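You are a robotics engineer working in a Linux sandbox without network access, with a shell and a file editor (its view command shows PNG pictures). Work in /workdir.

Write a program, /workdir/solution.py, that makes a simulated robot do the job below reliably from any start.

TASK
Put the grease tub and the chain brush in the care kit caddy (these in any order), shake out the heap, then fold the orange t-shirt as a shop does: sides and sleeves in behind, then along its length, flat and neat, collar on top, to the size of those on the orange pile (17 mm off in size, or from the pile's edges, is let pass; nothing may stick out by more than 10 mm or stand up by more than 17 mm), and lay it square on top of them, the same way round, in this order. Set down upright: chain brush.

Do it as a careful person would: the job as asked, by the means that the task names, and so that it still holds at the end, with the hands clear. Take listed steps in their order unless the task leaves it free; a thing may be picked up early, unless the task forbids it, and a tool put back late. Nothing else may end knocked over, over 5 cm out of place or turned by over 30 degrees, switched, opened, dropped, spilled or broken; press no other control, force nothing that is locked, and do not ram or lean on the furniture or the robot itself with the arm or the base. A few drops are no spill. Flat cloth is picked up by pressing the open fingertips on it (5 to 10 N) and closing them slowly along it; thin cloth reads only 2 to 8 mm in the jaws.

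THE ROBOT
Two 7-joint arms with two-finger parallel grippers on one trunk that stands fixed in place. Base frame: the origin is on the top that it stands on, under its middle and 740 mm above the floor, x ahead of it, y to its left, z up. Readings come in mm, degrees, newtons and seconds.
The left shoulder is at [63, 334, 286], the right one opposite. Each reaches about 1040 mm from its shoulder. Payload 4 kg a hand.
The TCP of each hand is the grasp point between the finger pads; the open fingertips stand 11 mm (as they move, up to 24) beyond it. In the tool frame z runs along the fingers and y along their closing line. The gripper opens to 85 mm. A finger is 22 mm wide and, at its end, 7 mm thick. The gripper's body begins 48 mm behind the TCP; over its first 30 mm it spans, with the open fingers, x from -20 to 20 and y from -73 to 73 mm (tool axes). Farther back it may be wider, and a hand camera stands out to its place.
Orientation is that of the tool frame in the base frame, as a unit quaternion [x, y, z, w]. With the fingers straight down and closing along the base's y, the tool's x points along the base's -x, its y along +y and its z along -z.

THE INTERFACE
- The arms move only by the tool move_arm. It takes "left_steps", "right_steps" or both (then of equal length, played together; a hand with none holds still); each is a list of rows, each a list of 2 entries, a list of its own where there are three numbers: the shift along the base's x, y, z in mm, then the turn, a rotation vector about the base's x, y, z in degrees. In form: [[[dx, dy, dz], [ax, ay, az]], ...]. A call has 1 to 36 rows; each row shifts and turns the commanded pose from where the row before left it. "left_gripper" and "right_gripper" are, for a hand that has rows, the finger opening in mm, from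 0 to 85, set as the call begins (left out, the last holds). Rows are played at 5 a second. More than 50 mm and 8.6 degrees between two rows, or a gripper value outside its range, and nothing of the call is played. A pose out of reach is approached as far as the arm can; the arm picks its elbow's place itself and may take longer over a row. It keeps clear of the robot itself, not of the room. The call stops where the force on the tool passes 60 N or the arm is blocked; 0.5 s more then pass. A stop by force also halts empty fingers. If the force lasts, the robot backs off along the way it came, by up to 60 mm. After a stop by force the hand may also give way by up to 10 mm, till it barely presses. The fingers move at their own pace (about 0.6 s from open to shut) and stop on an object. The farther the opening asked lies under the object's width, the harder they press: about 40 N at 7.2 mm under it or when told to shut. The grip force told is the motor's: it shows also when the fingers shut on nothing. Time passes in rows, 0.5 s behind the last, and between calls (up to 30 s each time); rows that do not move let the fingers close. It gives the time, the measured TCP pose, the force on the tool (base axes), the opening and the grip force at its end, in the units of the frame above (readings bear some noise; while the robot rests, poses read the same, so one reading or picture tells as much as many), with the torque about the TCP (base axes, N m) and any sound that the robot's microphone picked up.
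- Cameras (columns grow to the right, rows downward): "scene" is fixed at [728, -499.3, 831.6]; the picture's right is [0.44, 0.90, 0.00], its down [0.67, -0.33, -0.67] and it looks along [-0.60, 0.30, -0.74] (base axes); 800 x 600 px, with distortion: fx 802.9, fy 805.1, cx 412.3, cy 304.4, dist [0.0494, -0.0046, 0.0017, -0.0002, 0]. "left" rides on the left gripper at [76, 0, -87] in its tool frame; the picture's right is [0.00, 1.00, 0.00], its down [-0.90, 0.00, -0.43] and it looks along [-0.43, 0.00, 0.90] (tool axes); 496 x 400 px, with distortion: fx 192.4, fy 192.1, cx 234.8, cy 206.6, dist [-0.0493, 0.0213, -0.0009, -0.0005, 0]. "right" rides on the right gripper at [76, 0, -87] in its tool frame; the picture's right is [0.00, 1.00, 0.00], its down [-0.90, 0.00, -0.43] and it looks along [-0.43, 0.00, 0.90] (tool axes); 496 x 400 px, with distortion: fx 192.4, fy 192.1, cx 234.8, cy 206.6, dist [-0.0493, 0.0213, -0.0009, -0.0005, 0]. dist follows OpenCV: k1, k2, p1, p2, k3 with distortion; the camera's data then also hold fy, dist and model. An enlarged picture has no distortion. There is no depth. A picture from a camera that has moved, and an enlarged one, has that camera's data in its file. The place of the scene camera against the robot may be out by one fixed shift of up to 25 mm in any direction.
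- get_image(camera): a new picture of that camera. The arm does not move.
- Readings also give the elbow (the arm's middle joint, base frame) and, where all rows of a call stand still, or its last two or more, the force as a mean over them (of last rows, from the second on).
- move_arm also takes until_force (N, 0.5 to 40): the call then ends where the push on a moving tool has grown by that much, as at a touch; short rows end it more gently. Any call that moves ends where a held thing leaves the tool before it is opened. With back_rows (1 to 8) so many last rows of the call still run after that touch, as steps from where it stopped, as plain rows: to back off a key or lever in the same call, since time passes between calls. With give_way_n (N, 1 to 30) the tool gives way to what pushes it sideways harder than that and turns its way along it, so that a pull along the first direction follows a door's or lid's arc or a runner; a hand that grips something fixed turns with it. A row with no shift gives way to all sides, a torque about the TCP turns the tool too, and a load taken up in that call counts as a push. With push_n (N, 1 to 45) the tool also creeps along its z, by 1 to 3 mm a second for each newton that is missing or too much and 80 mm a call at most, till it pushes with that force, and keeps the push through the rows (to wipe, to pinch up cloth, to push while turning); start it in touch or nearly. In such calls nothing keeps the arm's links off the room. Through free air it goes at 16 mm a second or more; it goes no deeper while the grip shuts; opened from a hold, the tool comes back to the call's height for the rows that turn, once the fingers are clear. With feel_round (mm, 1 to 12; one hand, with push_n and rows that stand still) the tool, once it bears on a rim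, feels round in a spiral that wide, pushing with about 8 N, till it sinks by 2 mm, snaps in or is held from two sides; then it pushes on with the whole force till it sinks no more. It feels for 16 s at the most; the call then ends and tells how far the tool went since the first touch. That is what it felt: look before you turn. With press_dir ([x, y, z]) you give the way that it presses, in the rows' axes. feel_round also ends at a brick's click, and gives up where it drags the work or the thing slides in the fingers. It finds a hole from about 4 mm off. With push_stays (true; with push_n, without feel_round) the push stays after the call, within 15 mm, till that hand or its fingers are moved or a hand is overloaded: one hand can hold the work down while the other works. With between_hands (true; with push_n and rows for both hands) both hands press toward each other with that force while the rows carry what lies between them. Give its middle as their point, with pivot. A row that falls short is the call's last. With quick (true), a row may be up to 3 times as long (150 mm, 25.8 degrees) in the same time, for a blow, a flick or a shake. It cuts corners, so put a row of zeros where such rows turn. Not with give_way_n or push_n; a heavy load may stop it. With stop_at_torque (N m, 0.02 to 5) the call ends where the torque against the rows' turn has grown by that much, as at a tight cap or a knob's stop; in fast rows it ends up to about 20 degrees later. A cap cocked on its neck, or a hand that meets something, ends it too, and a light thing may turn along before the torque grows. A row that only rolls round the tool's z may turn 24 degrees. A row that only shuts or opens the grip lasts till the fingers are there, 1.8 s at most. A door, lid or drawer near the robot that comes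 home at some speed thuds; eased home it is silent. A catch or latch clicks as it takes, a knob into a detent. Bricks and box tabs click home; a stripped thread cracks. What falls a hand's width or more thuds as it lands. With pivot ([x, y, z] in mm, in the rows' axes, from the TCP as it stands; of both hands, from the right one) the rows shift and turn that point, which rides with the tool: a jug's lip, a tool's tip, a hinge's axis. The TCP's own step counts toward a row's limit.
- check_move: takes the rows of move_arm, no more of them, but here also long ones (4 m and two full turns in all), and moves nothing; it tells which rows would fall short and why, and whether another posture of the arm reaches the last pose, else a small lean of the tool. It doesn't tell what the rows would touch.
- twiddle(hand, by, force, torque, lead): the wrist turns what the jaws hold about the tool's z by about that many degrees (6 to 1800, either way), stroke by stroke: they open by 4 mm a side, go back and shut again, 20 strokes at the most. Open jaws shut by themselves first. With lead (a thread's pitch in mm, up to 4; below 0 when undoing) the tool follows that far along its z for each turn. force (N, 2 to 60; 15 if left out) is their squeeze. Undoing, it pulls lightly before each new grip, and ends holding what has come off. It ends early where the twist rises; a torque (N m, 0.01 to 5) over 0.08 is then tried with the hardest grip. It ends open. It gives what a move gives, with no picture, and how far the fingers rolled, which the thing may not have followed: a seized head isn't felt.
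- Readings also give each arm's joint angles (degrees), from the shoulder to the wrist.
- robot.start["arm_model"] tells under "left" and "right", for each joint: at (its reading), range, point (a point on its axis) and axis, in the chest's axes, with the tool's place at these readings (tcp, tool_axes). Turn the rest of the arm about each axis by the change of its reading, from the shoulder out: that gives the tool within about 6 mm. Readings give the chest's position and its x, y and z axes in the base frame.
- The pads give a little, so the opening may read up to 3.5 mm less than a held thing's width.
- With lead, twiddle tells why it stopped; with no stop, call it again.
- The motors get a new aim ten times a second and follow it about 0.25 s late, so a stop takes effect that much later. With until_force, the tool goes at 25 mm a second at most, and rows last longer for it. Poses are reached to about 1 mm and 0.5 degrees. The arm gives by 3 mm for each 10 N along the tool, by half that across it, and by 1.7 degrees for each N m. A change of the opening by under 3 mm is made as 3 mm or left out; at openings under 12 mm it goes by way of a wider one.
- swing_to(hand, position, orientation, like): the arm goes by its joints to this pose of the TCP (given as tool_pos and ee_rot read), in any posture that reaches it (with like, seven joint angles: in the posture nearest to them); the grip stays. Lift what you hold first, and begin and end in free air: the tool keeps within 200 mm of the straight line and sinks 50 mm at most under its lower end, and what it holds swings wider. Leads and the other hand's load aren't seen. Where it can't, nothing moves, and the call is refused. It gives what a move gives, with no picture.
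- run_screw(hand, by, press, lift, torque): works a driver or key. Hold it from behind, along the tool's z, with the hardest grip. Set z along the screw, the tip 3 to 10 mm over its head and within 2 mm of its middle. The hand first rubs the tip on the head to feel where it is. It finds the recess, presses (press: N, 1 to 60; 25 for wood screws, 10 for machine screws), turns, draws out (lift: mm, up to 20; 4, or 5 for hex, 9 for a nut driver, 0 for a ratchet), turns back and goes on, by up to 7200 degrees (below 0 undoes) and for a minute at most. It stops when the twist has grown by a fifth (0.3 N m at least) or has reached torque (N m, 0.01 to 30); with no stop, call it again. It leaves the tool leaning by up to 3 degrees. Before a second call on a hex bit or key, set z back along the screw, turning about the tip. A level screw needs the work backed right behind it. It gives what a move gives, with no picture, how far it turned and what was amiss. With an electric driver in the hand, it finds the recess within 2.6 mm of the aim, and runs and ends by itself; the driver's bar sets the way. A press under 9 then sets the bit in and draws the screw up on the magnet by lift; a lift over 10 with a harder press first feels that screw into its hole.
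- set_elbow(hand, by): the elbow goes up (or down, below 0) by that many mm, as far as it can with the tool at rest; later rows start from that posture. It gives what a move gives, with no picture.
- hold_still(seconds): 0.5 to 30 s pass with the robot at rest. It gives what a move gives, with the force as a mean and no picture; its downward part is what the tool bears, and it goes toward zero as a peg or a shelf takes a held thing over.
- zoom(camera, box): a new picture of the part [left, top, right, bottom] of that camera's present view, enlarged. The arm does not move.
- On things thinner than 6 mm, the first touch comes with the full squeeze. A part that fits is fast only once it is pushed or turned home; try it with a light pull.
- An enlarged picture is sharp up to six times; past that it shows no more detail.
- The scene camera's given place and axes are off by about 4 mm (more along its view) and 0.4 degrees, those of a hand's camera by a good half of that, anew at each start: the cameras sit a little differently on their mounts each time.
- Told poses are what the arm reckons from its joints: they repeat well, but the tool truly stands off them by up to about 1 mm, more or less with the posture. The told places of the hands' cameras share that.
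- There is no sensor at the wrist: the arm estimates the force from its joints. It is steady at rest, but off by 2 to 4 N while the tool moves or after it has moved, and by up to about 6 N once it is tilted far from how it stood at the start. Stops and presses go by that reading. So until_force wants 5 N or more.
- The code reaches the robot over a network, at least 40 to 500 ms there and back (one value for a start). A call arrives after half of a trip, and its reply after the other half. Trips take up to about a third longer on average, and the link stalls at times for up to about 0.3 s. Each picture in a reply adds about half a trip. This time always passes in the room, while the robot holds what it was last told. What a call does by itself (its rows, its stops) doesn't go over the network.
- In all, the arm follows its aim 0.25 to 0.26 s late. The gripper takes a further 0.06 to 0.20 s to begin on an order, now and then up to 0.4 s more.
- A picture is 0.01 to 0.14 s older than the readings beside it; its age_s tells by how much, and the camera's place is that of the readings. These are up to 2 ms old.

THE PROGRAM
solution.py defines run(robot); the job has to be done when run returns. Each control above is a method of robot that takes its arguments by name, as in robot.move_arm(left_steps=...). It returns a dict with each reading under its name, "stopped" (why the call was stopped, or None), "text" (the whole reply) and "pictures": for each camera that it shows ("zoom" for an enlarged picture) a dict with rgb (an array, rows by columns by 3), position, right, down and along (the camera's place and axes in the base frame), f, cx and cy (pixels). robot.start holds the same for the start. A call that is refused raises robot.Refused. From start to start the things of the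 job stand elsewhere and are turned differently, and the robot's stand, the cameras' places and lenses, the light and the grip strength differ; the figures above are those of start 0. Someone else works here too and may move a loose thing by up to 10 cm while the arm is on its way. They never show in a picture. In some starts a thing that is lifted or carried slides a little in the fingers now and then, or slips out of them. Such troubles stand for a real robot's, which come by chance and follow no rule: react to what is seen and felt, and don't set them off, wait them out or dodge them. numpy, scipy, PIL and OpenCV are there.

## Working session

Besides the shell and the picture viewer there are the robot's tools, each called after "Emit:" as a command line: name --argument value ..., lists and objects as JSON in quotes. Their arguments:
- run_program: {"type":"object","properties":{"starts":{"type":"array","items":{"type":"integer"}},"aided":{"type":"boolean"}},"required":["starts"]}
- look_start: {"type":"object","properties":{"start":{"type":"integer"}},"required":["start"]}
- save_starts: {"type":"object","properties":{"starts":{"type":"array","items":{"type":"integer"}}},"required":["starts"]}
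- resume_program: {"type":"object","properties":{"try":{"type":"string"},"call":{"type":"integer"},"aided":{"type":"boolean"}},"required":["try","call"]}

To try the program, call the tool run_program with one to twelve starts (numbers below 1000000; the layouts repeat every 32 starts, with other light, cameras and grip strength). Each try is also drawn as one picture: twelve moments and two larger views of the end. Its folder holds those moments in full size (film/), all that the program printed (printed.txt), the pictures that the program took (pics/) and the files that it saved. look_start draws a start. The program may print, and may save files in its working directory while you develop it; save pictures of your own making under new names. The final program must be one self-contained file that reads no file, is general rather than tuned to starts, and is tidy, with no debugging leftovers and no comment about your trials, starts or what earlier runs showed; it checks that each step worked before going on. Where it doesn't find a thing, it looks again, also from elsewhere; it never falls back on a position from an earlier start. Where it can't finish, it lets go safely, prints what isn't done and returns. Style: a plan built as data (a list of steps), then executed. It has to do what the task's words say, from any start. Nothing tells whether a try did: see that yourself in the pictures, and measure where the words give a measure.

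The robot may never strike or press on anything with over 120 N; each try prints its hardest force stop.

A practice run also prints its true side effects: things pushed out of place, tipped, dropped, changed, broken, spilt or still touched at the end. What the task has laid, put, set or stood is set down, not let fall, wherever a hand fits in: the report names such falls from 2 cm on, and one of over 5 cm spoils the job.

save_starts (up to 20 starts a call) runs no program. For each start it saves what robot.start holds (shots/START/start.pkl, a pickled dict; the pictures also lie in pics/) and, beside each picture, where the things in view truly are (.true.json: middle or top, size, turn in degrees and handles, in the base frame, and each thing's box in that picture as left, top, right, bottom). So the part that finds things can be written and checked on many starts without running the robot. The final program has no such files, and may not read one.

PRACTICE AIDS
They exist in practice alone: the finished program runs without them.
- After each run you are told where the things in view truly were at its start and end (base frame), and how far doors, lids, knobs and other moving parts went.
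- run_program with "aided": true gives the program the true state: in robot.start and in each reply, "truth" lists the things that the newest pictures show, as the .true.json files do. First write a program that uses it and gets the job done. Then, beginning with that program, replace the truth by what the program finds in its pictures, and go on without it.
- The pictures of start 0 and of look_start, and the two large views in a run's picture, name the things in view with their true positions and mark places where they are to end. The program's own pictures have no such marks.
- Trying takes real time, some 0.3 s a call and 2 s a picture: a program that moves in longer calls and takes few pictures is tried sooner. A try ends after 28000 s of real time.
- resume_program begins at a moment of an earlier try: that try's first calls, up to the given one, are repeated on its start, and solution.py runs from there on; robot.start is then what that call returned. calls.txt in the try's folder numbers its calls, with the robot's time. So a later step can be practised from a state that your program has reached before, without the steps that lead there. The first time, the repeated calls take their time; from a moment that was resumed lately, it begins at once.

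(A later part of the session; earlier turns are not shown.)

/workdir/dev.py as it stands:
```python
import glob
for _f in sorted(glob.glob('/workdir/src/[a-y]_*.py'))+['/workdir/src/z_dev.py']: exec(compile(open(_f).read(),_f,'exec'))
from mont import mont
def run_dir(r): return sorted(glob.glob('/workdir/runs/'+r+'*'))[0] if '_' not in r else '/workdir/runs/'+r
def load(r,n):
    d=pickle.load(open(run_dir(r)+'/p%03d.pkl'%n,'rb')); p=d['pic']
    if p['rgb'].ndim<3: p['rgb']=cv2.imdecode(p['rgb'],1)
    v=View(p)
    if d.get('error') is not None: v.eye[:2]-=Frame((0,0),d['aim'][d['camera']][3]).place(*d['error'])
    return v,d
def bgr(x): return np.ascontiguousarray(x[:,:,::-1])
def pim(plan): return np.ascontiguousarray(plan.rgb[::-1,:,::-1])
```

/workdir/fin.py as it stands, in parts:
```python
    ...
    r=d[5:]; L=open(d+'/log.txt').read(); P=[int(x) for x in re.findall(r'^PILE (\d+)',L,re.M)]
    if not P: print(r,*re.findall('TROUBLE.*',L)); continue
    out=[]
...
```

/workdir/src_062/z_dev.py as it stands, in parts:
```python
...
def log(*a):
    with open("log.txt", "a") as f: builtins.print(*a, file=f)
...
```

Emit:
run_program --starts '[2,6,20,30,9,27,13,10,11,26,4,22]' --aided true

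```text
start 2: the program ran to its end; ended at 621 s after 382 calls; force stops 0; side effects: none; picture: runs/063_start2/film.png
truly, at the start (base frame, mm): grease tub middle [289.0, -304.0, 19.0], turned -46.0 degrees; care kit caddy top [304.0, -471.0, 4.0], turned -45.0 degrees; chain brush middle [212.0, -334.0, 18.0], turned -53.0 degrees; orange t-shirt middle [325.0, 12.0, 22.0], its own corners (two of the hem, then the upper outer ends) [[270.0, 20.0, 3.0], [331.0, 15.0, 2.0], [319.0, -58.0, 1.0], [350.0, 133.0, 2.0]], the middle of its top edge [382.0, 17.0, 2.0], 22% lying open; care kit caddy middle [334.0, -441.0, 11.0], turned -45.0 degrees; wash bottle middle [364.0, -206.0, 49.0], turned -45.0 degrees; yellow polishing cloth middle [517.0, -226.0, 16.0], its own corners [[541.0, -240.0, 1.0], [475.0, -301.0, 1.0], [583.0, -285.0, 48.0], [618.0, -148.0, 1.0]], 27% lying open; oil bottle middle [320.0, -250.0, 44.0], turned -45.0 degrees; bottle cap middle [177.0, -392.0, 10.0], turned -45.0 degrees
truly, at the end (base frame, mm): grease tub middle [354.0, -463.0, 23.0], turned -46.0 degrees; care kit caddy top [304.0, -471.0, 4.0], turned -45.0 degrees; chain brush middle [269.0, -470.0, 22.0], turned -54.0 degrees; orange t-shirt middle [-182.0, 194.0, 75.0], its own corners (two of the hem, then the upper outer ends) [[-122.0, 266.0, 69.0], [-122.0, 204.0, 69.0], [-129.0, 210.0, 81.0], [-179.0, 153.0, 80.0]], the middle of its top edge [-77.0, 253.0, 66.0], 26% lying open; folded orange t-shirt middle [-162.0, 194.0, 52.0], turned -66.0 degrees; folded orange t-shirt middle [-153.0, 196.0, 31.0], turned -65.0 degrees; folded orange t-shirt middle [-162.0, 199.0, 10.0], turned -68.0 degrees; wash bottle middle [367.0, -207.0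, 49.0], turned -44.0 degrees; oil bottle middle [320.0, -250.0, 44.0], turned -45.0 degrees
Done: the tub and the brush are in the caddy, and the folded shirt lies on the pile.

start 6: the program ran to its end; ended at 539 s after 285 calls; force stops 0; side effects: none; picture: runs/063_start6/film.png
truly, at the start (base frame, mm): grease tub middle [278.0, -289.0, 19.0], turned -22.0 degrees; care kit caddy top [304.0, -471.0, 4.0], turned -45.0 degrees; chain brush middle [235.0, -355.0, 18.0], turned -61.0 degrees; orange t-shirt middle [308.0, -2.0, 22.0], its own corners (two of the hem, then the upper outer ends) [[259.0, 24.0, 3.0], [315.0, -2.0, 2.0], [279.0, -66.0, 1.0], [373.0, 103.0, 2.0]], the middle of its top edge [364.0, -17.0, 2.0], 22% lying open; yellow polishing cloth middle [517.0, -226.0, 16.0], its own corners [[541.0, -240.0, 1.0], [475.0, -301.0, 1.0], [583.0, -285.0, 48.0], [618.0, -148.0, 1.0]], 27% lying open; wash bottle middle [364.0, -206.0, 49.0], turned -45.0 degrees; care kit caddy middle [334.0, -441.0, 11.0], turned -45.0 degrees; oil bottle middle [320.0, -250.0, 44.0], turned -45.0 degrees; bottle cap middle [177.0, -392.0, 10.0], turned -45.0 degrees; bottle cap middle [144.0, -426.0, 10.0], turned -45.0 degrees
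truly, at the end (base frame, mm): grease tub middle [354.0, -468.0, 23.0], turned -22.0 degrees; care kit caddy top [304.0, -471.0, 4.0], turned -45.0 degrees; chain brush middle [271.0, -473.0, 22.0], turned -61.0 degrees; orange t-shirt middle [-182.0, 215.0, 74.0], its own corners (two of the hem, then the upper outer ends) [[-182.0, 298.0, 68.0], [-53.0, 203.0, 66.0], [-198.0, 247.0, 71.0], [-138.0, 260.0, 77.0]], the middle of its top edge [-100.0, 314.0, 64.0], 31% lying open; folded orange t-shirt middle [-161.0, 224.0, 52.0], turned -36.0 degrees; folded orange t-shirt middle [-156.0, 236.0, 31.0], turned -34.0 degrees; folded orange t-shirt middle [-164.0, 234.0, 10.0], turned -37.0 degrees; wash bottle middle [364.0, -206.0, 49.0], turned -45.0 degrees; oil bottle middle [320.0, -250.0, 44.0], turned -45.0 degrees
Could not get the shirt square and flat on the pile: a part stands up by 21 mm.
Not done: get the shirt square and flat on the pile.

start 20: the program ran to its end; ended at 624 s after 317 calls; force stops 0; side effects: none; picture: runs/063_start20/film.png
truly, at the start (base frame, mm): grease tub middle [259.0, -289.0, 19.0], turned -45.0 degrees; care kit caddy top [304.0, -471.0, 4.0], turned -45.0 degrees; chain brush middle [218.0, -342.0, 18.0], turned -44.0 degrees; orange t-shirt middle [358.0, 22.0, 22.0], its own corners (two of the hem, then the upper outer ends) [[302.0, 24.0, 3.0], [364.0, 26.0, 2.0], [360.0, -48.0, 1.0], [369.0, 145.0, 2.0]], the middle of its top edge [414.0, 34.0, 2.0], 22% lying open; care kit caddy middle [334.0, -441.0, 11.0], turned -45.0 degrees; wash bottle middle [364.0, -206.0, 49.0], turned -45.0 degrees; yellow polishing cloth middle [517.0, -226.0, 16.0], its own corners [[541.0, -240.0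, 1.0], [475.0, -301.0, 1.0], [583.0, -285.0, 48.0], [618.0, -148.0, 1.0]], 27% lying open; oil bottle middle [320.0, -250.0, 44.0], turned -45.0 degrees; bottle cap middle [177.0, -392.0, 10.0], turned -45.0 degrees; bottle cap middle [144.0, -426.0, 10.0], turned -45.0 degrees
truly, at the end (base frame, mm): grease tub middle [352.0, -463.0, 23.0], turned -45.0 degrees; care kit caddy top [304.0, -471.0, 4.0], turned -45.0 degrees; chain brush middle [270.0, -467.0, 22.0], turned -46.0 degrees; orange t-shirt middle [-216.0, 189.0, 75.0], its own corners (two of the hem, then the upper outer ends) [[-188.0, 261.0, 70.0], [-152.0, 233.0, 69.0], [-245.0, 228.0, 71.0], [-170.0, 184.0, 80.0]], the middle of its top edge [-146.0, 283.0, 72.0], 27% lying open; folded orange t-shirt middle [-203.0, 204.0, 52.0], turned -34.0 degrees; folded orange t-shirt middle [-198.0, 216.0, 31.0], turned -33.0 degrees; folded orange t-shirt middle [-206.0, 214.0, 10.0], turned -35.0 degrees; wash bottle middle [364.0, -206.0, 49.0], turned -45.0 degrees; oil bottle middle [320.0, -250.0, 44.0], turned -45.0 degrees
Done: the tub and the brush are in the caddy, and the folded shirt lies on the pile.

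start 30: the program ran to its end; ended at 486 s after 291 calls; force stops 0; side effects: none; picture: runs/063_start30/film.png
truly, at the start (base frame, mm): grease tub middle [273.0, -294.0, 19.0], turned -81.0 degrees; care kit caddy top [304.0, -471.0, 4.0], turned -45.0 degrees; chain brush middle [205.0, -340.0, 18.0], turned -41.0 degrees; orange t-shirt middle [306.0, 16.0, 22.0], its own corners (two of the hem, then the upper outer ends) [[262.0, 49.0, 3.0], [314.0, 15.0, 2.0], [268.0, -43.0, 1.0], [386.0, 109.0, 2.0]], the middle of its top edge [359.0, -8.0, 2.0], 22% lying open; care kit caddy middle [335.0, -440.0, 11.0], turned -45.0 degrees; wash bottle middle [364.0, -206.0, 49.0], turned -45.0 degrees; yellow polishing cloth middle [517.0, -225.0, 16.0], its own corners [[541.0, -240.0, 1.0], [476.0, -301.0, 1.0], [583.0, -285.0, 48.0], [618.0, -147.0, 1.0]], 27% lying open; bottle cap middle [178.0, -392.0, 10.0], turned -45.0 degrees; bottle cap middle [144.0, -426.0, 10.0], turned -45.0 degrees; oil bottle middle [320.0, -250.0, 44.0], turned -45.0 degrees
truly, at the end (base frame, mm): grease tub middle [352.0, -460.0, 23.0], turned -81.0 degrees; care kit caddy top [304.0, -471.0, 4.0], turned -45.0 degrees; chain brush middle [267.0, -469.0, 22.0], turned -43.0 degrees; orange t-shirt middle [-225.0, 160.0, 73.0], its own corners (two of the hem, then the upper outer ends) [[-215.0, 239.0, 74.0], [-93.0, 189.0, 61.0], [-254.0, 177.0, 72.0], [-162.0, 149.0, 74.0]], the middle of its top edge [-168.0, 269.0, 64.0], 31% lying open; folded orange t-shirt middle [-210.0, 174.0, 52.0], turned -27.0 degrees; folded orange t-shirt middle [-203.0, 182.0, 31.0], turned -26.0 degrees; folded orange t-shirt middle [-212.0, 181.0, 10.0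], turned -28.0 degrees; wash bottle middle [364.0, -206.0, 49.0], turned -45.0 degrees; oil bottle middle [320.0, -250.0, 44.0], turned -45.0 degrees
Done: the tub and the brush are in the caddy, and the folded shirt lies on the pile.

start 9: the program ran to its end; ended at 514 s after 307 calls; force stops 0; side effects: none; picture: runs/063_start9/film.png
truly, at the start (base frame, mm): grease tub middle [285.0, -294.0, 19.0], turned -27.0 degrees; care kit caddy top [304.0, -471.0, 4.0], turned -45.0 degrees; chain brush middle [216.0, -347.0, 18.0], turned -57.0 degrees; orange t-shirt middle [384.0, -10.0, 22.0], its own corners (two of the hem, then the upper outer ends) [[329.0, -1.0, 3.0], [391.0, -8.0, 2.0], [376.0, -80.0, 1.0], [412.0, 110.0, 2.0]], the middle of its top edge [442.0, -7.0, 2.0], 22% lying open; care kit caddy middle [334.0, -441.0, 11.0], turned -45.0 degrees; wash bottle middle [364.0, -206.0, 49.0], turned -45.0 degrees; yellow polishing cloth middle [517.0, -226.0, 16.0], its own corners [[541.0, -240.0, 1.0], [475.0, -301.0, 1.0], [583.0, -285.0, 48.0], [618.0, -148.0, 1.0]], 27% lying open; oil bottle middle [320.0, -250.0, 44.0], turned -45.0 degrees
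truly, at the end (base frame, mm): grease tub middle [353.0, -462.0, 23.0], turned -28.0 degrees; care kit caddy top [304.0, -471.0, 4.0], turned -45.0 degrees; chain brush middle [270.0, -468.0, 22.0], turned -57.0 degrees; orange t-shirt middle [-231.0, 215.0, 75.0], its own corners (two of the hem, then the upper outer ends) [[-187.0, 262.0, 71.0], [-154.0, 244.0, 68.0], [-206.0, 252.0, 82.0], [-176.0, 210.0, 80.0]], the middle of its top edge [-127.0, 256.0, 64.0], 26% lying open; folded orange t-shirt middle [-220.0, 228.0, 52.0], turned -61.0 degrees; folded orange t-shirt middle [-208.0, 228.0, 31.0], turned -60.0 degrees; folded orange t-shirt middle [-218.0, 230.0, 10.0], turned -63.0 degrees; wash bottle middle [364.0, -206.0, 49.0], turned -45.0 degrees; oil bottle middle [320.0, -250.0, 44.0], turned -45.0 degrees
Could not get the shirt square and flat on the pile: a part stands up by 20 mm.
Not done: get the shirt square and flat on the pile.

start 27: the program ran to its end; ended at 576 s after 333 calls; force stops 0; side effects: none; picture: runs/063_start27/film.png
truly, at the start (base frame, mm): grease tub middle [351.0, -361.0, 19.0], turned -44.0 degrees; care kit caddy top [374.0, -542.0, 4.0], turned -45.0 degrees; chain brush middle [298.0, -421.0, 18.0], turned -69.0 degrees; orange t-shirt middle [409.0, -80.0, 22.0], its own corners (two of the hem, then the upper outer ends) [[354.0, -74.0, 3.0], [416.0, -78.0, 2.0], [405.0, -150.0, 1.0], [431.0, 41.0, 1.0]], the middle of its top edge [467.0, -74.0, 2.0], 22% lying open; care kit caddy middle [405.0, -511.0, 11.0], turned -45.0 degrees; oil bottle middle [391.0, -320.0, 44.0], turned -45.0 degrees; wash bottle middle [435.0, -276.0, 49.0], turned -45.0 degrees; bottle cap middle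 [248.0, -463.0, 10.0], turned -45.0 degrees; bottle cap middle [214.0, -497.0, 10.0], turned -45.0 degrees; yellow polishing cloth middle [588.0, -296.0, 16.0], its own corners [[612.0, -311.0, 1.0], [546.0, -372.0, 1.0], [654.0, -356.0, 48.0], [689.0, -218.0, 1.0]], 27% lying open
truly, at the end (base frame, mm): grease tub middle [425.0, -532.0, 23.0], turned -44.0 degrees; care kit caddy top [374.0, -542.0, 4.0], turned -45.0 degrees; chain brush middle [339.0, -540.0, 22.0], turned -69.0 degrees; orange t-shirt middle [-160.0, 80.0, 75.0], its own corners (two of the hem, then the upper outer ends) [[-127.0, 150.0, 66.0], [-88.0, 102.0, 70.0], [-181.0, 64.0, 71.0], [-130.0, 63.0, 74.0]], the middle of its top edge [-65.0, 156.0, 64.0], 28% lying open; folded orange t-shirt middle [-149.0, 102.0, 52.0], turned -48.0 degrees; folded orange t-shirt middle [-139.0, 107.0, 31.0], turned -47.0 degrees; folded orange t-shirt middle [-146.0, 105.0, 10.0], turned -50.0 degrees; wash bottle middle [435.0, -276.0, 49.0], turned -45.0 degrees; oil bottle middle [391.0, -320.0, 44.0], turned -45.0 degrees
Could not get the shirt square and flat on the pile: a part stands up by 23 mm.
Not done: get the shirt square and flat on the pile.

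start 13: the program ran to its end; ended at 578 s after 320 calls; force stops 0; side effects: none; picture: runs/063_start13/film.png
truly, at the start (base frame, mm): grease tub middle [274.0, -300.0, 19.0], turned -55.0 degrees; care kit caddy top [304.0, -471.0, 4.0], turned -45.0 degrees; chain brush middle [239.0, -363.0, 18.0], turned -43.0 degrees; orange t-shirt middle [337.0, 16.0, 22.0], its own corners (two of the hem, then the upper outer ends) [[290.0, 47.0, 3.0], [344.0, 16.0, 2.0], [301.0, -44.0, 1.0], [411.0, 115.0, 2.0]], the middle of its top edge [391.0, -4.0, 2.0], 22% lying open; wash bottle middle [364.0, -206.0, 49.0], turned -45.0 degrees; care kit caddy middle [335.0, -440.0, 11.0], turned -45.0 degrees; yellow polishing cloth middle [517.0, -225.0, 16.0], its own corners [[541.0, -240.0, 1.0], [476.0, -301.0, 1.0], [583.0, -285.0, 48.0], [618.0, -147.0, 1.0]], 27% lying open; oil bottle middle [320.0, -250.0, 44.0], turned -45.0 degrees
truly, at the end (base frame, mm): grease tub middle [351.0, -464.0, 23.0], turned -55.0 degrees; care kit caddy top [304.0, -471.0, 4.0], turned -45.0 degrees; chain brush middle [267.0, -470.0, 22.0], turned -43.0 degrees; orange t-shirt middle [-235.0, 152.0, 74.0], its own corners (two of the hem, then the upper outer ends) [[-190.0, 214.0, 70.0], [-148.0, 164.0, 73.0], [-231.0, 187.0, 70.0], [-188.0, 145.0, 86.0]], the middle of its top edge [-120.0, 192.0, 65.0], 28% lying open; folded orange t-shirt middle [-223.0, 165.0, 52.0], turned -60.0 degrees; folded orange t-shirt middle [-211.0, 164.0, 31.0], turned -59.0 degrees; folded orange t-shirt middle [-221.0, 167.0, 10.0], turned -61.0 degrees; wash bottle middle [364.0, -206.0, 49.0], turned -45.0 degrees; oil bottle middle [320.0, -250.0, 44.0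], turned -45.0 degrees
Done: the tub and the brush are in the caddy, and the folded shirt lies on the pile.

start 10: the program ran to its end; ended at 547 s after 306 calls; force stops 0; side effects: none; picture: runs/063_start10/film.png
truly, at the start (base frame, mm): grease tub middle [361.0, -369.0, 19.0], turned -28.0 degrees; care kit caddy top [375.0, -542.0, 4.0], turned -45.0 degrees; chain brush middle [288.0, -403.0, 18.0], turned -48.0 degrees; orange t-shirt middle [384.0, -83.0, 22.0], its own corners (two of the hem, then the upper outer ends) [[332.0, -63.0, 3.0], [391.0, -82.0, 2.0], [362.0, -150.0, 1.0], [436.0, 28.0, 2.0]], the middle of its top edge [441.0, -92.0, 2.0], 22% lying open; care kit caddy middle [405.0, -511.0, 11.0], turned -45.0 degrees; wash bottle middle [435.0, -276.0, 49.0], turned -45.0 degrees; bottle cap middle [248.0, -463.0, 10.0], turned -45.0 degrees; bottle cap middle [214.0, -497.0, 10.0], turned -45.0 degrees; oil bottle middle [391.0, -320.0, 44.0], turned -45.0 degrees; yellow polishing cloth middle [588.0, -296.0, 16.0], its own corners [[612.0, -311.0, 1.0], [546.0, -372.0, 1.0], [654.0, -355.0, 48.0], [689.0, -218.0, 1.0]], 27% lying open
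truly, at the end (base frame, mm): grease tub middle [422.0, -533.0, 23.0], turned -25.0 degrees; care kit caddy top [375.0, -542.0, 4.0], turned -45.0 degrees; chain brush middle [338.0, -540.0, 22.0], turned -48.0 degrees; orange t-shirt middle [-149.0, 135.0, 75.0], its own corners (two of the hem, then the upper outer ends) [[-105.0, 219.0, 69.0], [-70.0, 174.0, 71.0], [-169.0, 136.0, 68.0], [-117.0, 95.0, 78.0]], the middle of its top edge [-52.0, 207.0, 64.0], 26% lying open; folded orange t-shirt middle [-126.0, 143.0, 52.0], turned -48.0 degrees; folded orange t-shirt middle [-116.0, 148.0, 31.0], turned -47.0 degrees; folded orange t-shirt middle [-123.0, 146.0, 10.0], turned -50.0 degrees; wash bottle middle [435.0, -276.0, 49.0], turned -45.0 degrees; oil bottle middle [391.0, -320.0, 44.0], turned -45.0 degrees
Done: the tub and the brush are in the caddy, and the folded shirt lies on the pile.

start 11: the program ran to its end; ended at 546 s after 307 calls; force stops 0; side effects: none; picture: runs/063_start11/film.png
truly, at the start (base frame, mm): grease tub middle [276.0, -302.0, 19.0], turned -38.0 degrees; care kit caddy top [304.0, -471.0, 4.0], turned -45.0 degrees; chain brush middle [229.0, -352.0, 18.0], turned -41.0 degrees; orange t-shirt middle [322.0, 13.0, 22.0], its own corners (two of the hem, then the upper outer ends) [[267.0, 25.0, 3.0], [329.0, 16.0, 2.0], [311.0, -56.0, 1.0], [356.0, 132.0, 2.0]], the middle of its top edge [380.0, 14.0, 2.0], 22% lying open; wash bottle middle [364.0, -206.0, 49.0], turned -45.0 degrees; oil bottle middle [320.0, -250.0, 44.0], turned -45.0 degrees; care kit caddy middle [335.0, -440.0, 11.0], turned -45.0 degrees; yellow polishing cloth middle [517.0, -225.0, 16.0], its own corners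 [[541.0, -240.0, 1.0], [476.0, -301.0, 1.0], [583.0, -285.0, 48.0], [618.0, -147.0, 1.0]], 27% lying open; bottle cap middle [178.0, -392.0, 10.0], turned -45.0 degrees; bottle cap middle [144.0, -426.0, 10.0], turned -45.0 degrees
truly, at the end (base frame, mm): grease tub middle [355.0, -461.0, 23.0], turned -37.0 degrees; care kit caddy top [304.0, -471.0, 4.0], turned -45.0 degrees; chain brush middle [270.0, -468.0, 22.0], turned -43.0 degrees; orange t-shirt middle [-198.0, 210.0, 74.0], its own corners (two of the hem, then the upper outer ends) [[-154.0, 275.0, 69.0], [-124.0, 220.0, 74.0], [-201.0, 232.0, 71.0], [-152.0, 207.0, 89.0]], the middle of its top edge [-95.0, 277.0, 64.0], 27% lying open; folded orange t-shirt middle [-178.0, 205.0, 52.0], turned -53.0 degrees; folded orange t-shirt middle [-165.0, 205.0, 31.0], turned -52.0 degrees; folded orange t-shirt middle [-172.0, 204.0, 10.0], turned -55.0 degrees; wash bottle middle [364.0, -206.0, 49.0], turned -45.0 degrees; oil bottle middle [320.0, -250.0, 44.0], turned -45.0 degrees
Could not get the shirt square and flat on the pile: it is off by 14 mm in size and by 19 mm at an edge.
Not done: get the shirt square and flat on the pile.

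start 26: the program ran to its end; ended at 475 s after 285 calls; force stops 0; side effects: none; picture: runs/063_start26/film.png
truly, at the start (base frame, mm): grease tub middle [277.0, -307.0, 19.0], turned -50.0 degrees; care kit caddy top [304.0, -471.0, 4.0], turned -45.0 degrees; chain brush middle [218.0, -354.0, 18.0], turned -44.0 degrees; orange t-shirt middle [308.0, 1.0, 22.0], its own corners (two of the hem, then the upper outer ends) [[255.0, 18.0, 3.0], [314.0, 2.0, 2.0], [289.0, -67.0, 1.0], [354.0, 114.0, 2.0]], the middle of its top edge [365.0, -5.0, 2.0], 22% lying open; care kit caddy middle [334.0, -441.0, 11.0], turned -45.0 degrees; oil bottle middle [320.0, -250.0, 44.0], turned -45.0 degrees; wash bottle middle [364.0, -206.0, 49.0], turned -45.0 degrees; yellow polishing cloth middle [517.0, -226.0, 16.0], its own corners [[541.0, -240.0, 1.0], [475.0, -301.0, 1.0], [583.0, -285.0, 48.0], [618.0, -148.0, 1.0]], 27% lying open; bottle cap middle [177.0, -392.0, 10.0], turned -45.0 degrees; bottle cap middle [144.0, -426.0, 10.0], turned -45.0 degrees
truly, at the end (base frame, mm): grease tub middle [355.0, -466.0, 23.0], turned -50.0 degrees; care kit caddy top [304.0, -471.0, 4.0], turned -45.0 degrees; chain brush middle [271.0, -470.0, 22.0], turned -46.0 degrees; orange t-shirt middle [-245.0, 146.0, 75.0], its own corners (two of the hem, then the upper outer ends) [[-252.0, 213.0, 68.0], [-184.0, 213.0, 71.0], [-264.0, 167.0, 74.0], [-214.0, 189.0, 89.0]], the middle of its top edge [-210.0, 268.0, 64.0], 27% lying open; folded orange t-shirt middle [-231.0, 158.0, 52.0], turned -13.0 degrees; folded orange t-shirt middle [-224.0, 164.0, 31.0], turned -12.0 degrees; folded orange t-shirt middle [-231.0, 159.0, 10.0],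 turned -15.0 degrees; wash bottle middle [364.0, -206.0, 49.0], turned -45.0 degrees; oil bottle middle [320.0, -250.0, 44.0], turned -45.0 degrees
Could not get the shirt square and flat on the pile: it is off by 19 mm in size and by 18 mm at an edge.
Not done: get the shirt square and flat on the pile.

start 4: the program ran to its end; ended at 501 s after 287 calls; force stops 0; side effects: none; picture: runs/063_start4/film.png
truly, at the start (base frame, mm): grease tub middle [284.0, -301.0, 19.0], turned -38.0 degrees; care kit caddy top [304.0, -471.0, 4.0], turned -45.0 degrees; chain brush middle [210.0, -347.0, 18.0], turned -47.0 degrees; orange t-shirt middle [338.0, 0.0, 22.0], its own corners (two of the hem, then the upper outer ends) [[293.0, 32.0, 3.0], [346.0, 0.0, 2.0], [302.0, -59.0, 1.0], [416.0, 96.0, 2.0]], the middle of its top edge [392.0, -21.0, 2.0], 22% lying open; care kit caddy middle [334.0, -441.0, 11.0], turned -45.0 degrees; wash bottle middle [364.0, -206.0, 49.0], turned -45.0 degrees; yellow polishing cloth middle [517.0, -226.0, 16.0], its own corners [[541.0, -240.0, 1.0], [475.0, -301.0, 1.0], [583.0, -285.0, 48.0], [618.0, -148.0, 1.0]], 27% lying open; oil bottle middle [320.0, -250.0, 44.0], turned -45.0 degrees
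truly, at the end (base frame, mm): grease tub middle [352.0, -459.0, 23.0], turned -37.0 degrees; care kit caddy top [304.0, -471.0, 4.0], turned -45.0 degrees; chain brush middle [268.0, -464.0, 22.0], turned -49.0 degrees; orange t-shirt middle [-243.0, 110.0, 74.0], its own corners (two of the hem, then the upper outer ends) [[-205.0, 183.0, 69.0], [-166.0, 149.0, 72.0], [-256.0, 145.0, 71.0], [-194.0, 92.0, 75.0]], the middle of its top edge [-161.0, 188.0, 64.0], 27% lying open; folded orange t-shirt middle [-233.0, 121.0, 52.0], turned -43.0 degrees; folded orange t-shirt middle [-224.0, 131.0, 31.0], turned -42.0 degrees; folded orange t-shirt middle [-231.0, 128.0, 10.0], turned -44.0 degrees; wash bottle middle [364.0, -206.0, 49.0], turned -45.0 degrees; oil bottle middle [320.0, -250.0, 44.0], turned -45.0 degrees
Done: the tub and the brush are in the caddy, and the folded shirt lies on the pile.

start 22: the program ran to its end; ended at 459 s after 257 calls; force stops 0; side effects: none; picture: runs/063_start22/film.png
truly, at the start (base frame, mm): grease tub middle [285.0, -296.0, 19.0], turned -42.0 degrees; care kit caddy top [304.0, -471.0, 4.0], turned -45.0 degrees; chain brush middle [216.0, -325.0, 18.0], turned -42.0 degrees; orange t-shirt middle [311.0, -17.0, 22.0], its own corners (two of the hem, then the upper outer ends) [[258.0, 0.0, 3.0], [318.0, -16.0, 2.0], [294.0, -85.0, 1.0], [356.0, 97.0, 2.0]], the middle of its top edge [369.0, -22.0, 2.0], 22% lying open; care kit caddy middle [335.0, -440.0, 11.0], turned -45.0 degrees; wash bottle middle [364.0, -206.0, 49.0], turned -45.0 degrees; yellow polishing cloth middle [517.0, -225.0, 16.0], its own corners [[541.0, -240.0, 1.0], [476.0, -301.0, 1.0], [583.0, -285.0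, 48.0], [618.0, -147.0, 1.0]], 27% lying open; oil bottle middle [320.0, -250.0, 44.0], turned -45.0 degrees; bottle cap middle [178.0, -392.0, 10.0], turned -45.0 degrees; bottle cap middle [144.0, -426.0, 10.0], turned -45.0 degrees
truly, at the end (base frame, mm): grease tub middle [356.0, -463.0, 23.0], turned -42.0 degrees; care kit caddy top [304.0, -471.0, 4.0], turned -45.0 degrees; chain brush middle [268.0, -469.0, 22.0], turned -46.0 degrees; orange t-shirt middle [-214.0, 226.0, 75.0], its own corners (two of the hem, then the upper outer ends) [[-167.0, 260.0, 73.0], [-131.0, 239.0, 72.0], [-216.0, 263.0, 73.0], [-170.0, 215.0, 76.0]], the middle of its top edge [-100.0, 260.0, 64.0], 28% lying open; folded orange t-shirt middle [-199.0, 230.0, 52.0], turned -67.0 degrees; folded orange t-shirt middle [-190.0, 232.0, 31.0], turned -66.0 degrees; folded orange t-shirt middle [-199.0, 235.0, 10.0], turned -68.0 degrees; wash bottle middle [364.0, -206.0, 49.0], turned -45.0 degrees; oil bottle middle [320.0, -250.0, 44.0], turned -45.0 degrees
Done: the tub and the brush are in the caddy, and the folded shirt lies on the pile.
```

```bash
cd /workdir; python3 fin.py 063 | cut -c1-170; cp v/a.png v/b.png; python3 first.py 063; python3 v/m.py 1 v/a.png v/b.png >/dev/null 2>&1; for s in 2 4 6 9 10 11 13 20 22 26 27 30; do echo -n "$s: "; grep -hE "TROUBLE|variant|pinch missed|^square|^edges" runs/063_start$s/log.txt | sed 's/edges .* high/h/; s/\.0//g; s/square/sq/; s/TROUBLE.*/T/' | tr '\n' '|'; echo; done; cat v/m.py | head -12
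```

```text
  2  L 229 7.0 6.7 y  -88(-109)..103 len 212 top 47 -> x  -78..100 ( -83..104) y -103(-107)..112 len 219 top 31 med 27 neck  19,101 hem  65  40
  4  L 234 7.6 7.6 y -105(-106)..115 len 221 top 40 -> x  -93.. 93 ( -97.. 95) y -111(-112)..109 len 221 top 31 med 23 neck  -6, 98 hem  64  66
  6  L 241 9.6 7.2 y -107(-108)..116 len 224 top 46 -> x  -85..100 (-101..105) y -108(-113)..105 len 218 top 35 med 18 neck   3,108 hem  47  46
  9  L 238 7.9 7.9 y  -99(-111).. 97 len 208 top 45 -> x  -94.. 83 ( -95.. 89) y -109(-114)..110 len 224 top 34 med 21 neck -20, 94 hem  45  65
 10  L 236 8.8 8.0 y -109(-110)..106 len 216 top 42 -> x  -79.. 96 ( -82..102) y -114(-119)..105 len 224 top 36 med 18 neck  -1, 97 hem  66  62
 11  L 236 7.3 7.5 y -100(-110)..122 len 232 top 38 -> x  -72..103 ( -75..108) y -104(-111)..112 len 223 top 35 med 21 neck   7,109 hem  61  52
 13  L 241 7.7 8.0 y -101(-106)..111 len 217 top 47 -> x -103.. 89 (-107.. 92) y -113(-115)..112 len 227 top 30 med 24 neck -28,102 hem  53  64
 20  L 240 8.5 7.5 y -112(-116)..104 len 220 top 45 -> x  -86.. 92 ( -88.. 97) y -111(-117)..104 len 221 top 34 med 20 neck  -3, 97 hem  55  52
 22  L 236 7.3 7.3 y -109(-110)..111 len 221 top 45 -> x  -92.. 96 ( -93.. 99) y -111(-113)..111 len 224 top 32 med 21 neck -11,102 hem  41  66
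 26  L 235 7.2 8.0 y  -95(-105)..121 len 226 top 51 -> x  -75.. 94 ( -80..100) y -108(-114)..115 len 229 top 34 med 20 neck   4,111 hem  48  64
 27  L 239 7.1 7.5 y -108(-111)..111 len 222 top 44 -> x  -99.. 83 (-106.. 85) y -114(-118)..106 len 224 top 31 med 23 neck -16, 98 hem  48  45
 30  L 240 8.0 7.2 y  -94( -98)..137 len 235 top 42 -> x  -90..100 ( -97..104) y -113(-118)..107 len 225 top 30 med 20 neck   5,103 hem  55  66
2: variant 3|pinch missed ['left']|h 50|h 39|h 39|sq [-12.  -8.] to 8 4 aside 10 slant 5|h 42|sq [  4. -20.] to -8 16 aside 4 slant -4|h 42|h 36|h 36|h 35|
4: variant 2|pinch missed ['right']|h 42|h 30|h 29|
6: variant 0|pinch missed ['left']|h 41|h 27|h 35|h 39|T|
9: variant 5|h 42|h 30|h 30|sq [-8. -0.] to 4 -4 aside -12 slant -14|h 35|h 45|h 44|h 41|T|
10: variant 1|h 38|h 30|h 31|sq [-8. 12.] to 10 -10 aside 17 slant 13|h 32|sq [ -2. -14.] to -2 10 aside 7 slant -1|h 30|sq [-10.   4.] to 6 -6 aside 12 slant 4|h 30|
11: variant 4|h 33|h 33|h 36|sq [-10.  18.] to 14 -14 aside 18 slant 21|h 29|sq [-3. -2.] to 0 0 aside 14 slant 1|h 32|sq [-4. -4.] to 0 0 aside 13 slant 0|h 32|T|
13: variant 5|h 47|h 45|h 43|sq [-14.  12.] to 14 -14 aside -4 slant -1|h 36|h 33|h 36|
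20: variant 3|h 38|h 28|h 27|sq [ -4. -12.] to 0 8 aside 8 slant -4|h 30|sq [-10.  -8.] to 6 4 aside 7 slant 0|h 35|
22: variant 2|h 42|h 29|h 29|
26: variant 1|h 42|h 27|h 27|sq [-12.   8.] to 10 -10 aside 27 slant 20|h 29|sq [-6. 10.] to 8 -8 aside 10 slant 1|h 29|T|
27: variant 5|h 46|h 47|h 49|sq [-8. -2.] to 4 -2 aside -14 slant -5|h 51|h 46|h 46|h 46|T|
30: variant 0|pinch missed ['right']|pinch missed ['left']|h 48|h 33|h 41|sq [-14.  24.] to 19 -19 aside 10 slant 5|h 30|
import cv2,sys,numpy as np
ims=[cv2.imread(f) for f in sys.argv[2:]]
s=float(sys.argv[1]); ims=[cv2.resize(i,None,fx=s,fy=s,interpolation=cv2.INTER_AREA if s<1 else cv2.INTER_CUBIC) for i in ims]
h=max(i.shape[0] for i in ims)
cv2.imwrite('v/a.png',np.hstack([np.pad(i,((0,h-i.shape[0]),(0,4),(0,0))) for i in ims]))
```

View /workdir/v/b.png

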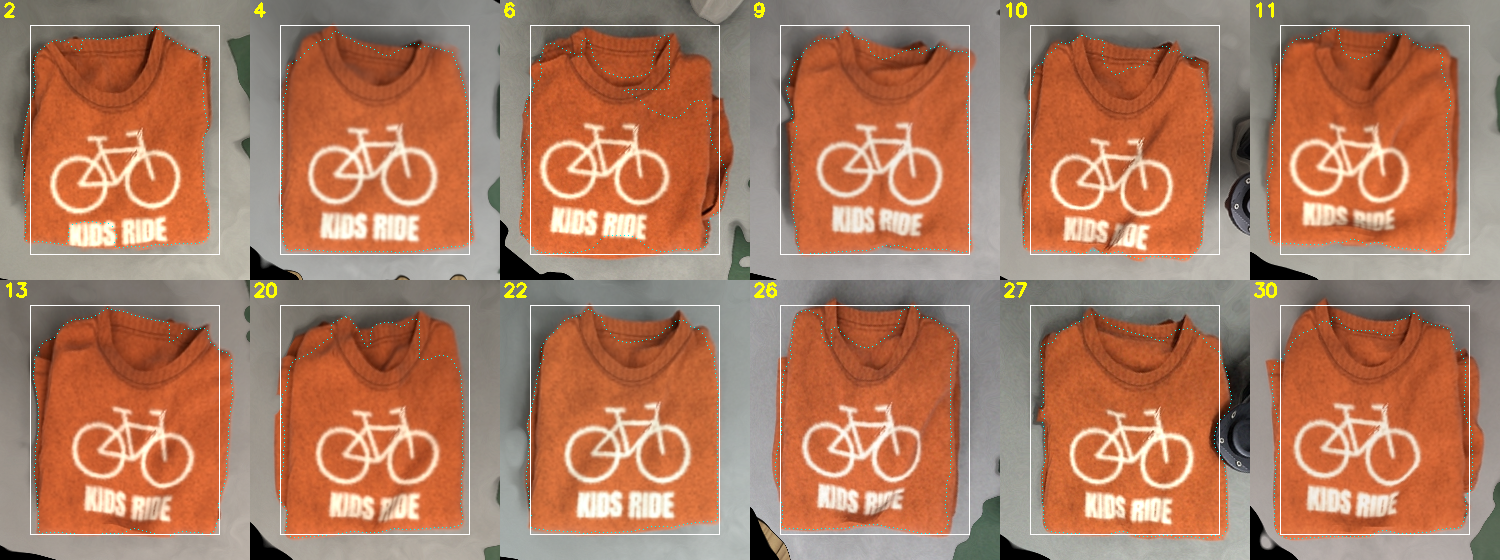

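```bash
cd /workdir && python3 pk.py 063 0.95; for s in 063_start2 063_start4 063_start6 063_start30 062_start55 062_start50 062_start51; do echo -n "$s: "; grep -E "^==|pinch missed" runs/$s/log.txt | grep -B1 "pinch missed" | sed 's/ call.*//' | tr '\n' ' '; echo; done; grep -hE "^grips|^crease|^fold|^shoulders|^layers" runs/063_start6/log.txt runs/063_start30/log.txt | sed 's/\.0//g' | cut -c1-120
```

```text
063_start2: == fold the shirt along its length pinch missed ['left'] 
063_start4: == stretch the sleeves pinch missed ['right'] 
063_start6: == fold the first side in pinch missed ['left'] 
063_start30: == stretch the sleeves pinch missed ['right'] == fold the first side in pinch missed ['left'] 
062_start55: == fold the second side in pinch missed ['left'] 
062_start50: == stretch the sleeves pinch missed ['left'] 
062_start51: == stretch the sleeves pinch missed ['right'] 
grips -1 [[147, -408], [191, -75]] [92. 93.] 0
crease -1 left [ 109. -100.] 16
crease -1 right [ 109. -156.] 16
crease after -1 [[11, -130], [6, -217]]
grips 1 [[216, -117]] [84. 87.] 19
crease 1 right [ 99. -89.] 11
crease after 1 [[43, -99], [8, -90]]
grips [[105, -413], [-88, -418]] widths [223. 211. 204. 195. 186. 182. 184. 187. 185.]
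fold left -258 top -9
fold right -261 top -12
shoulders [[90, -90], [109, -109]] top 0 edge -6 L 241 inner -95
layers again 10.5 8.1
layers 11.1 7.2
layers 9.6 7.2
layers 9.6 7.2
grips -1 [[148, -409], [222, -86]] [93. 93.] 0
crease -1 left [  90. -110.] -3
crease -1 right [ 105. -156.] 12
crease after -1 [[-1, -131], [2, -217]]
grips 1 [[217, -122]] [95. 91.] 18
crease 1 right [111. -88.] 20
crease after 1 [[35, -87], [5, -90]]
grips [[100, -421], [-82, -422]] widths [212. 204. 198. 191. 187. 187. 188. 186. 179.]
fold left -264 top -18
fold right -259 top -5
shoulders [[83, -89], [110, -106]] top -0 edge 2 L 240 inner -93
layers again 8.4 8
layers 8.4 7.6
layers 8 7.6
layers 8 7.2
```

View /workdir/v/a.png

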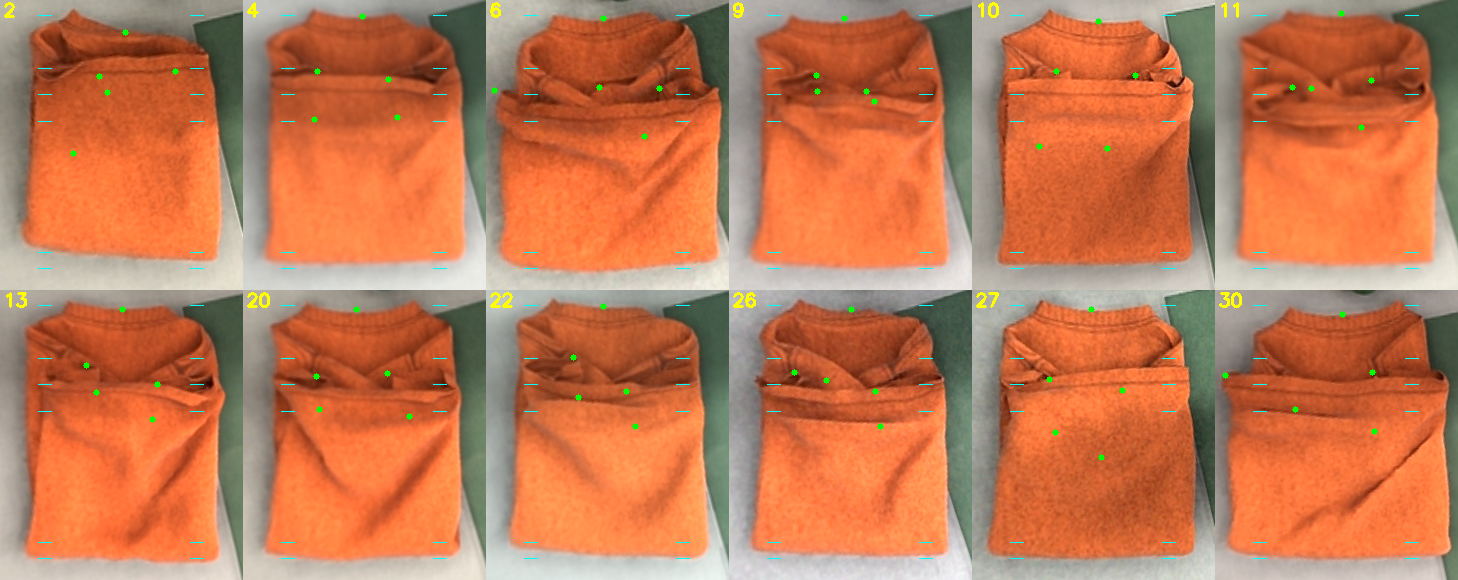

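```bash
cd /workdir && cat > ms.py <<'E'
import glob,re,sys
import numpy as np
rows=[]
for d in sorted(glob.glob('runs/05[6-9]_start*')+glob.glob('runs/06*_start*')):
    L=open(d+'/log.txt').read()
    for name in ('fold the first side in','fold the second side in','fold the shirt along its length','stretch the sleeves'):
        for part in re.findall(r'== %s call.*?(?=\n== |\Z)'%name,L,re.S):
            lines=part.split('\n'); out=[]
            for h in 'lr':
                g=[(float(re.search(r'gap ([\d.]+)',l)[1]),re.search(r'\[(.*?)\]',l)[1],re.search(r'F \[(.*?)\]',l)[1]) for l in lines if re.match(r'#\d+ %s '%h,l)]
                k=[i for i in range(1,len(g)) if g[i][0]<8 and g[i-1][0]>=8]
                if k: rows.append((name,h,d[5:],g[min(k[0]+1,len(g)-1)][0],g[k[0]-1][2].split(', ')[2],g[k[0]][1].split(', ')[2:],[g[min(i+1,len(g)-1)][0] for i in k[1:]],re.findall(r'crease after.*',part)))
for name in ('fold the first side in','fold the second side in','fold the shirt along its length','stretch the sleeves'):
    for h in 'lr':
        R=[r for r in rows if r[0]==name and r[1]==h]; g=np.array([r[3] for r in R])
        print(name,h,len(g),np.percentile(g,[0,5,10,25,50,75,95]).round(1),'Fz',np.percentile([float(r[4]) for r in R],[5,50,95]))
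        if 'stretch' not in name:
            for r in R:
                if r[3]<1.25: print('    ',*r[2:])
far=[eval(r[7][0][15:]) for r in rows if r[0].endswith('first side in') and r[1]=='l' and r[7]]
print(np.percentile([f[0] for f in far],[0,5,25,50,75,95,100],axis=0).T)
E
python3 ms.py | sed "s/\.0//g; s/'//g"
```

```text
fold the first side in l 79 [0.  1.6 2.  2.2 2.4 2.8 3.3] Fz [ 3.   6.  10.1]
     063_start30 0 6 [6, -16, -21, -12] [3] [crease after -1 [[-1, -131], [2, -217]]]
     063_start6 0.9 6 [6, -17, -21, -12] [2.1] [crease after -1 [[11, -130], [6, -217]]]
fold the first side in r 79 [2.  2.  2.3 2.7 3.2 3.6 4. ] Fz [ 4.  8. 17.]
fold the second side in l 77 [0.  1.1 1.6 2.3 2.4 2.8 3.6] Fz [ 5.  8. 11.]
     056_start17 1.1 8 [4, -16, -7, 4] [] []
     057_start21 0.7 14 [5, -15, -9, 9] [] []
     060_start12 1.1 4 [7, -21, -15, 26] [0, 20.3] []
     060_start12 0 7 [8, -20, -12, 44] [0, 1.5] [crease after 1 [[2, -54], [-13, -66]]]
     062_start55 0.8 6 [4, -16, -11, 6] [4.2] [crease after 1 [[5, -90], [6, -92]]]
fold the second side in r 79 [1.9 2.3 2.3 2.4 2.7 3.1 3.6] Fz [3. 5. 8.]
fold the shirt along its length l 76 [0.  1.9 2.1 2.4 2.9 3.2 3.7] Fz [ 4.  7. 10.]
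     063_start2 0 3 [5, 80, -15, -9] [3] []
fold the shirt along its length r 76 [1.9 2.3 2.4 2.7 3.2 3.9 4.9] Fz [3.   6.   8.25]
stretch the sleeves l 80 [0.  1.9 2.  2.3 2.5 2.9 3.6] Fz [ 3.95  6.   10.  ]
stretch the sleeves r 80 [0.  0.  0.8 2.  2.5 3.1 4. ] Fz [ 5.  8. 16.]
[[  -9.     -1.85    1.      4.5     7.25   11.85   14.  ]
 [-149.   -147.   -144.   -142.5  -140.75 -135.3  -130.  ]]
```

```bash
cd /workdir && cat >> ms.py <<'E'
print()
import collections
for name in ('fold the first side in','fold the second side in'):
    B=collections.defaultdict(list)
    for r in rows:
        if r[0]==name and r[1]=='l':
            z,yaw,a,b=map(float,r[5]); t=np.radians(yaw); lx,ly=a*np.cos(t)+b*np.sin(t),-a*np.sin(t)+b*np.cos(t)
            far=eval(r[7][0][15:].replace('1 [[','[[').lstrip('- '))[0][1] if r[7] else np.nan
            B[(int(round(lx/8)*8),int(round(ly/6)*6))].append((r[3],far))
    for k,v in sorted(B.items()):
        v=np.array(v); print(name[9:15],'lean x,y',k,len(v),'gap',np.percentile(v[:,0],[0,25,50]).round(1),'far',np.nanpercentile(v[:,1],[0,50,100]))
E
python3 ms.py 2>/dev/null | sed -n '/^$/,$p'; grep -A8 "== fold the first side" runs/063_start6/log.txt | cut -c1-140 | head -12
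```

```text
first  lean x,y (-24, -24) 1 gap [2.8 2.8 2.8] far [nan nan nan]
first  lean x,y (-24, -12) 7 gap [2.1 2.3 2.4] far [-145. -141. -135.]
first  lean x,y (-16, -18) 32 gap [0.  2.1 2.4] far [-147.  -142.5 -130. ]
first  lean x,y (-16, -12) 7 gap [1.6 2.2 2.7] far [-144. -143. -140.]
first  lean x,y (-16, -6) 1 gap [2.2 2.2 2.2] far [-146. -146. -146.]
first  lean x,y (-16, 0) 4 gap [2.3 2.4 2.7] far [-140. -140. -140.]
first  lean x,y (-16, 6) 2 gap [2.7 2.8 2.8] far [-141. -141. -141.]
first  lean x,y (-8, -30) 1 gap [1.9 1.9 1.9] far [nan nan nan]
first  lean x,y (-8, -12) 5 gap [2.  2.3 2.3] far [-145. -140. -140.]
first  lean x,y (-8, -6) 3 gap [2.  2.4 2.9] far [-144. -144. -144.]
first  lean x,y (-8, 6) 1 gap [2.1 2.1 2.1] far [-149. -149. -149.]
first  lean x,y (0, -24) 2 gap [1.5 1.6 1.8] far [-142.  -141.5 -141. ]
first  lean x,y (0, 0) 8 gap [2.  2.3 2.3] far [-145. -142. -142.]
first  lean x,y (0, 18) 3 gap [1.6 2.  2.5] far [-149. -146. -143.]
first  lean x,y (8, 0) 1 gap [2.3 2.3 2.3] far [-145. -145. -145.]
first  lean x,y (8, 18) 1 gap [2.5 2.5 2.5] far [nan nan nan]
second lean x,y (-24, 18) 1 gap [1.1 1.1 1.1] far [nan nan nan]
second lean x,y (-24, 36) 1 gap [0. 0. 0.] far [-54. -54. -54.]
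second lean x,y (-16, 0) 14 gap [0.8 2.3 2.5] far [-94.  -85.5 -71. ]
second lean x,y (-16, 6) 4 gap [2.1 2.2 2.4] far [-88. -87. -83.]
second lean x,y (-16, 18) 1 gap [1.5 1.5 1.5] far [nan nan nan]
second lean x,y (-8, 0) 36 gap [1.1 2.3 2.5] far [-93. -85. -76.]
second lean x,y (-8, 6) 6 gap [0.7 1.6 2. ] far [-89. -86. -83.]
second lean x,y (-8, 12) 1 gap [2.4 2.4 2.4] far [-88. -88. -88.]
second lean x,y (0, 0) 9 gap [2.  2.4 2.7] far [-94.  -86.5 -84. ]
second lean x,y (0, 6) 4 gap [1.6 2.1 2.3] far [-92. -89. -83.]
== fold the first side in call 110 pic 32
grips -1 [[147.0, -408.0], [191.0, -75.0]] [92. 93.] 0
#111 l 10 r  4 t230.8 [-63, 110, 130, -16, 0, 0] e1.3 F [-1, 0, 2] gap 29.7  sw1 q 65 2 -32 138 2 39 -38 
#111 r 10 r  4 t230.8 [244, -27, 131, -16, 0, -4] e1.2 F [0, 2, 2] gap 30.0  sw0 q 35 0 -18 141 -1 43 -114 
#112 l  6 r 15 t233.6 [-62, 109, 3, -16, -21, -12] e0.2 F [-1, 0, 6] gap 34.5  sw19 q 45 41 -29 139 -2 16 -6 
#112 r  6 r 15 t233.6 [243, -27, 4, -16, 13, -13] e1.3 F [1, 4, 6] gap 33.9  sw-2 q 67 34 -2 141 20 22 -151 
#113 l  2 r 57 t239.6 [-62, 108, 6, -17, -21, -12] e3.8 F [-1, -2, 13] gap 0.9  sw20 q 45 40 -29 140 -2 16 -6 
#113 r  2 r 57 t239.6 [243, -29, 9, -16, 13, -13] e6.2 F [-3, -1, 20] gap 2.7  sw-2 q 66 33 -3 141 20 23 -150 
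#114 l  2 r 11 t240.7 [-62, 109, 13, -16, -20, -12] e0.6 F [-1, 0, 1] gap 0.9  sw19 q 44 39 -30 140 -2 18 -6 
```

```bash
cd /workdir && for s in 6 9 27 2; do grep -h "^pat" runs/063_start$s/log.txt | sed 's/\.0//g;s/pat//;s/\. / /g;s/\.\]/]/' | tr -d '\n'; echo; done; python3 - <<'E'
import json,glob
t=json.load(open(glob.glob('/workdir/shots/0/pics/*scene.true.json')[0]))
t=t if isinstance(t,list) else t.get('things',t)
print({k for x in t for k in x})
E
python3 st.py 063 0.55 f 6 9 27 10 2>&1 | tail -3
```

```text
 [ -56 -175] 41 [-40  -4] 35 [ -22 -187] 34 [ -74 -151] 34 [  65 -178] 33 [ -36 -145] 32 [  14 -190] 32 [  74 -206] 35
 [ -17 -122] 42 [  16 -107] 40 [ -53 -123] 38 [  30 -171] 38 [  46 -138] 38 [-59 -24] 37 [ -34 -154] 36 [ 74 -82] 35 [ 74 -85] 45 [ 74 -81] 44
 [  74 -134] 46 [ -55 -149] 44 [ -74 -172] 40 [ -17 -135] 39 [ -74 -124] 38 [  38 -171] 38 [ 74 -98] 35 [  74 -107] 51 [  74 -143] 47 [ -74 -124] 37 [  57 -184] 35 [ -52 -153] 32 [  74 -109] 46 [  74 -146] 41 [ -74 -124] 36 [  74 -109] 46 [  74 -145] 43 [ -74 -125] 35
 [ -20 -150] 50 [  61 -139] 47 [ -50 -170] 46 [   9 -128] 45 [-42 -19] 43 [  46 -172] 43 [  74 -169] 42 [ -38 -170] 42 [  74 -174] 39 [  70 -138] 39 [ -29 -205] 38 [  65 -206] 36 [  7 -97] 36 [ -62 -143] 36 [  60 -155] 36 [ -34 -167] 35 [  66 -119] 35 [ -66 -184] 33 [  62 -157] 36 [ -34 -172] 36
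{'own_corners', 'corners', 'size', 'neck', 'tilt', 'foot_top_z', 'top', 'lies_open', 'box', 'centre', 'yaw', 'top_z', 'name'}
063_start9 86 top 34.0 h50,95,99 [22. 29. 30.] corners+neck [[-102, 84], [70, 95], [78, -114], [-96, -112], [-21, 95]]
063_start10 80 top 36.0 h50,95,99 [18. 29. 30.] corners+neck [[-77, 72], [92, 82], [104, -102], [-61, -119], [-2, 98]]
063_start27 86 top 31.0 h50,95,99 [23. 28. 29.] corners+neck [[-93, 81], [73, 90], [82, -106], [-100, -117], [-16, 99]]
```

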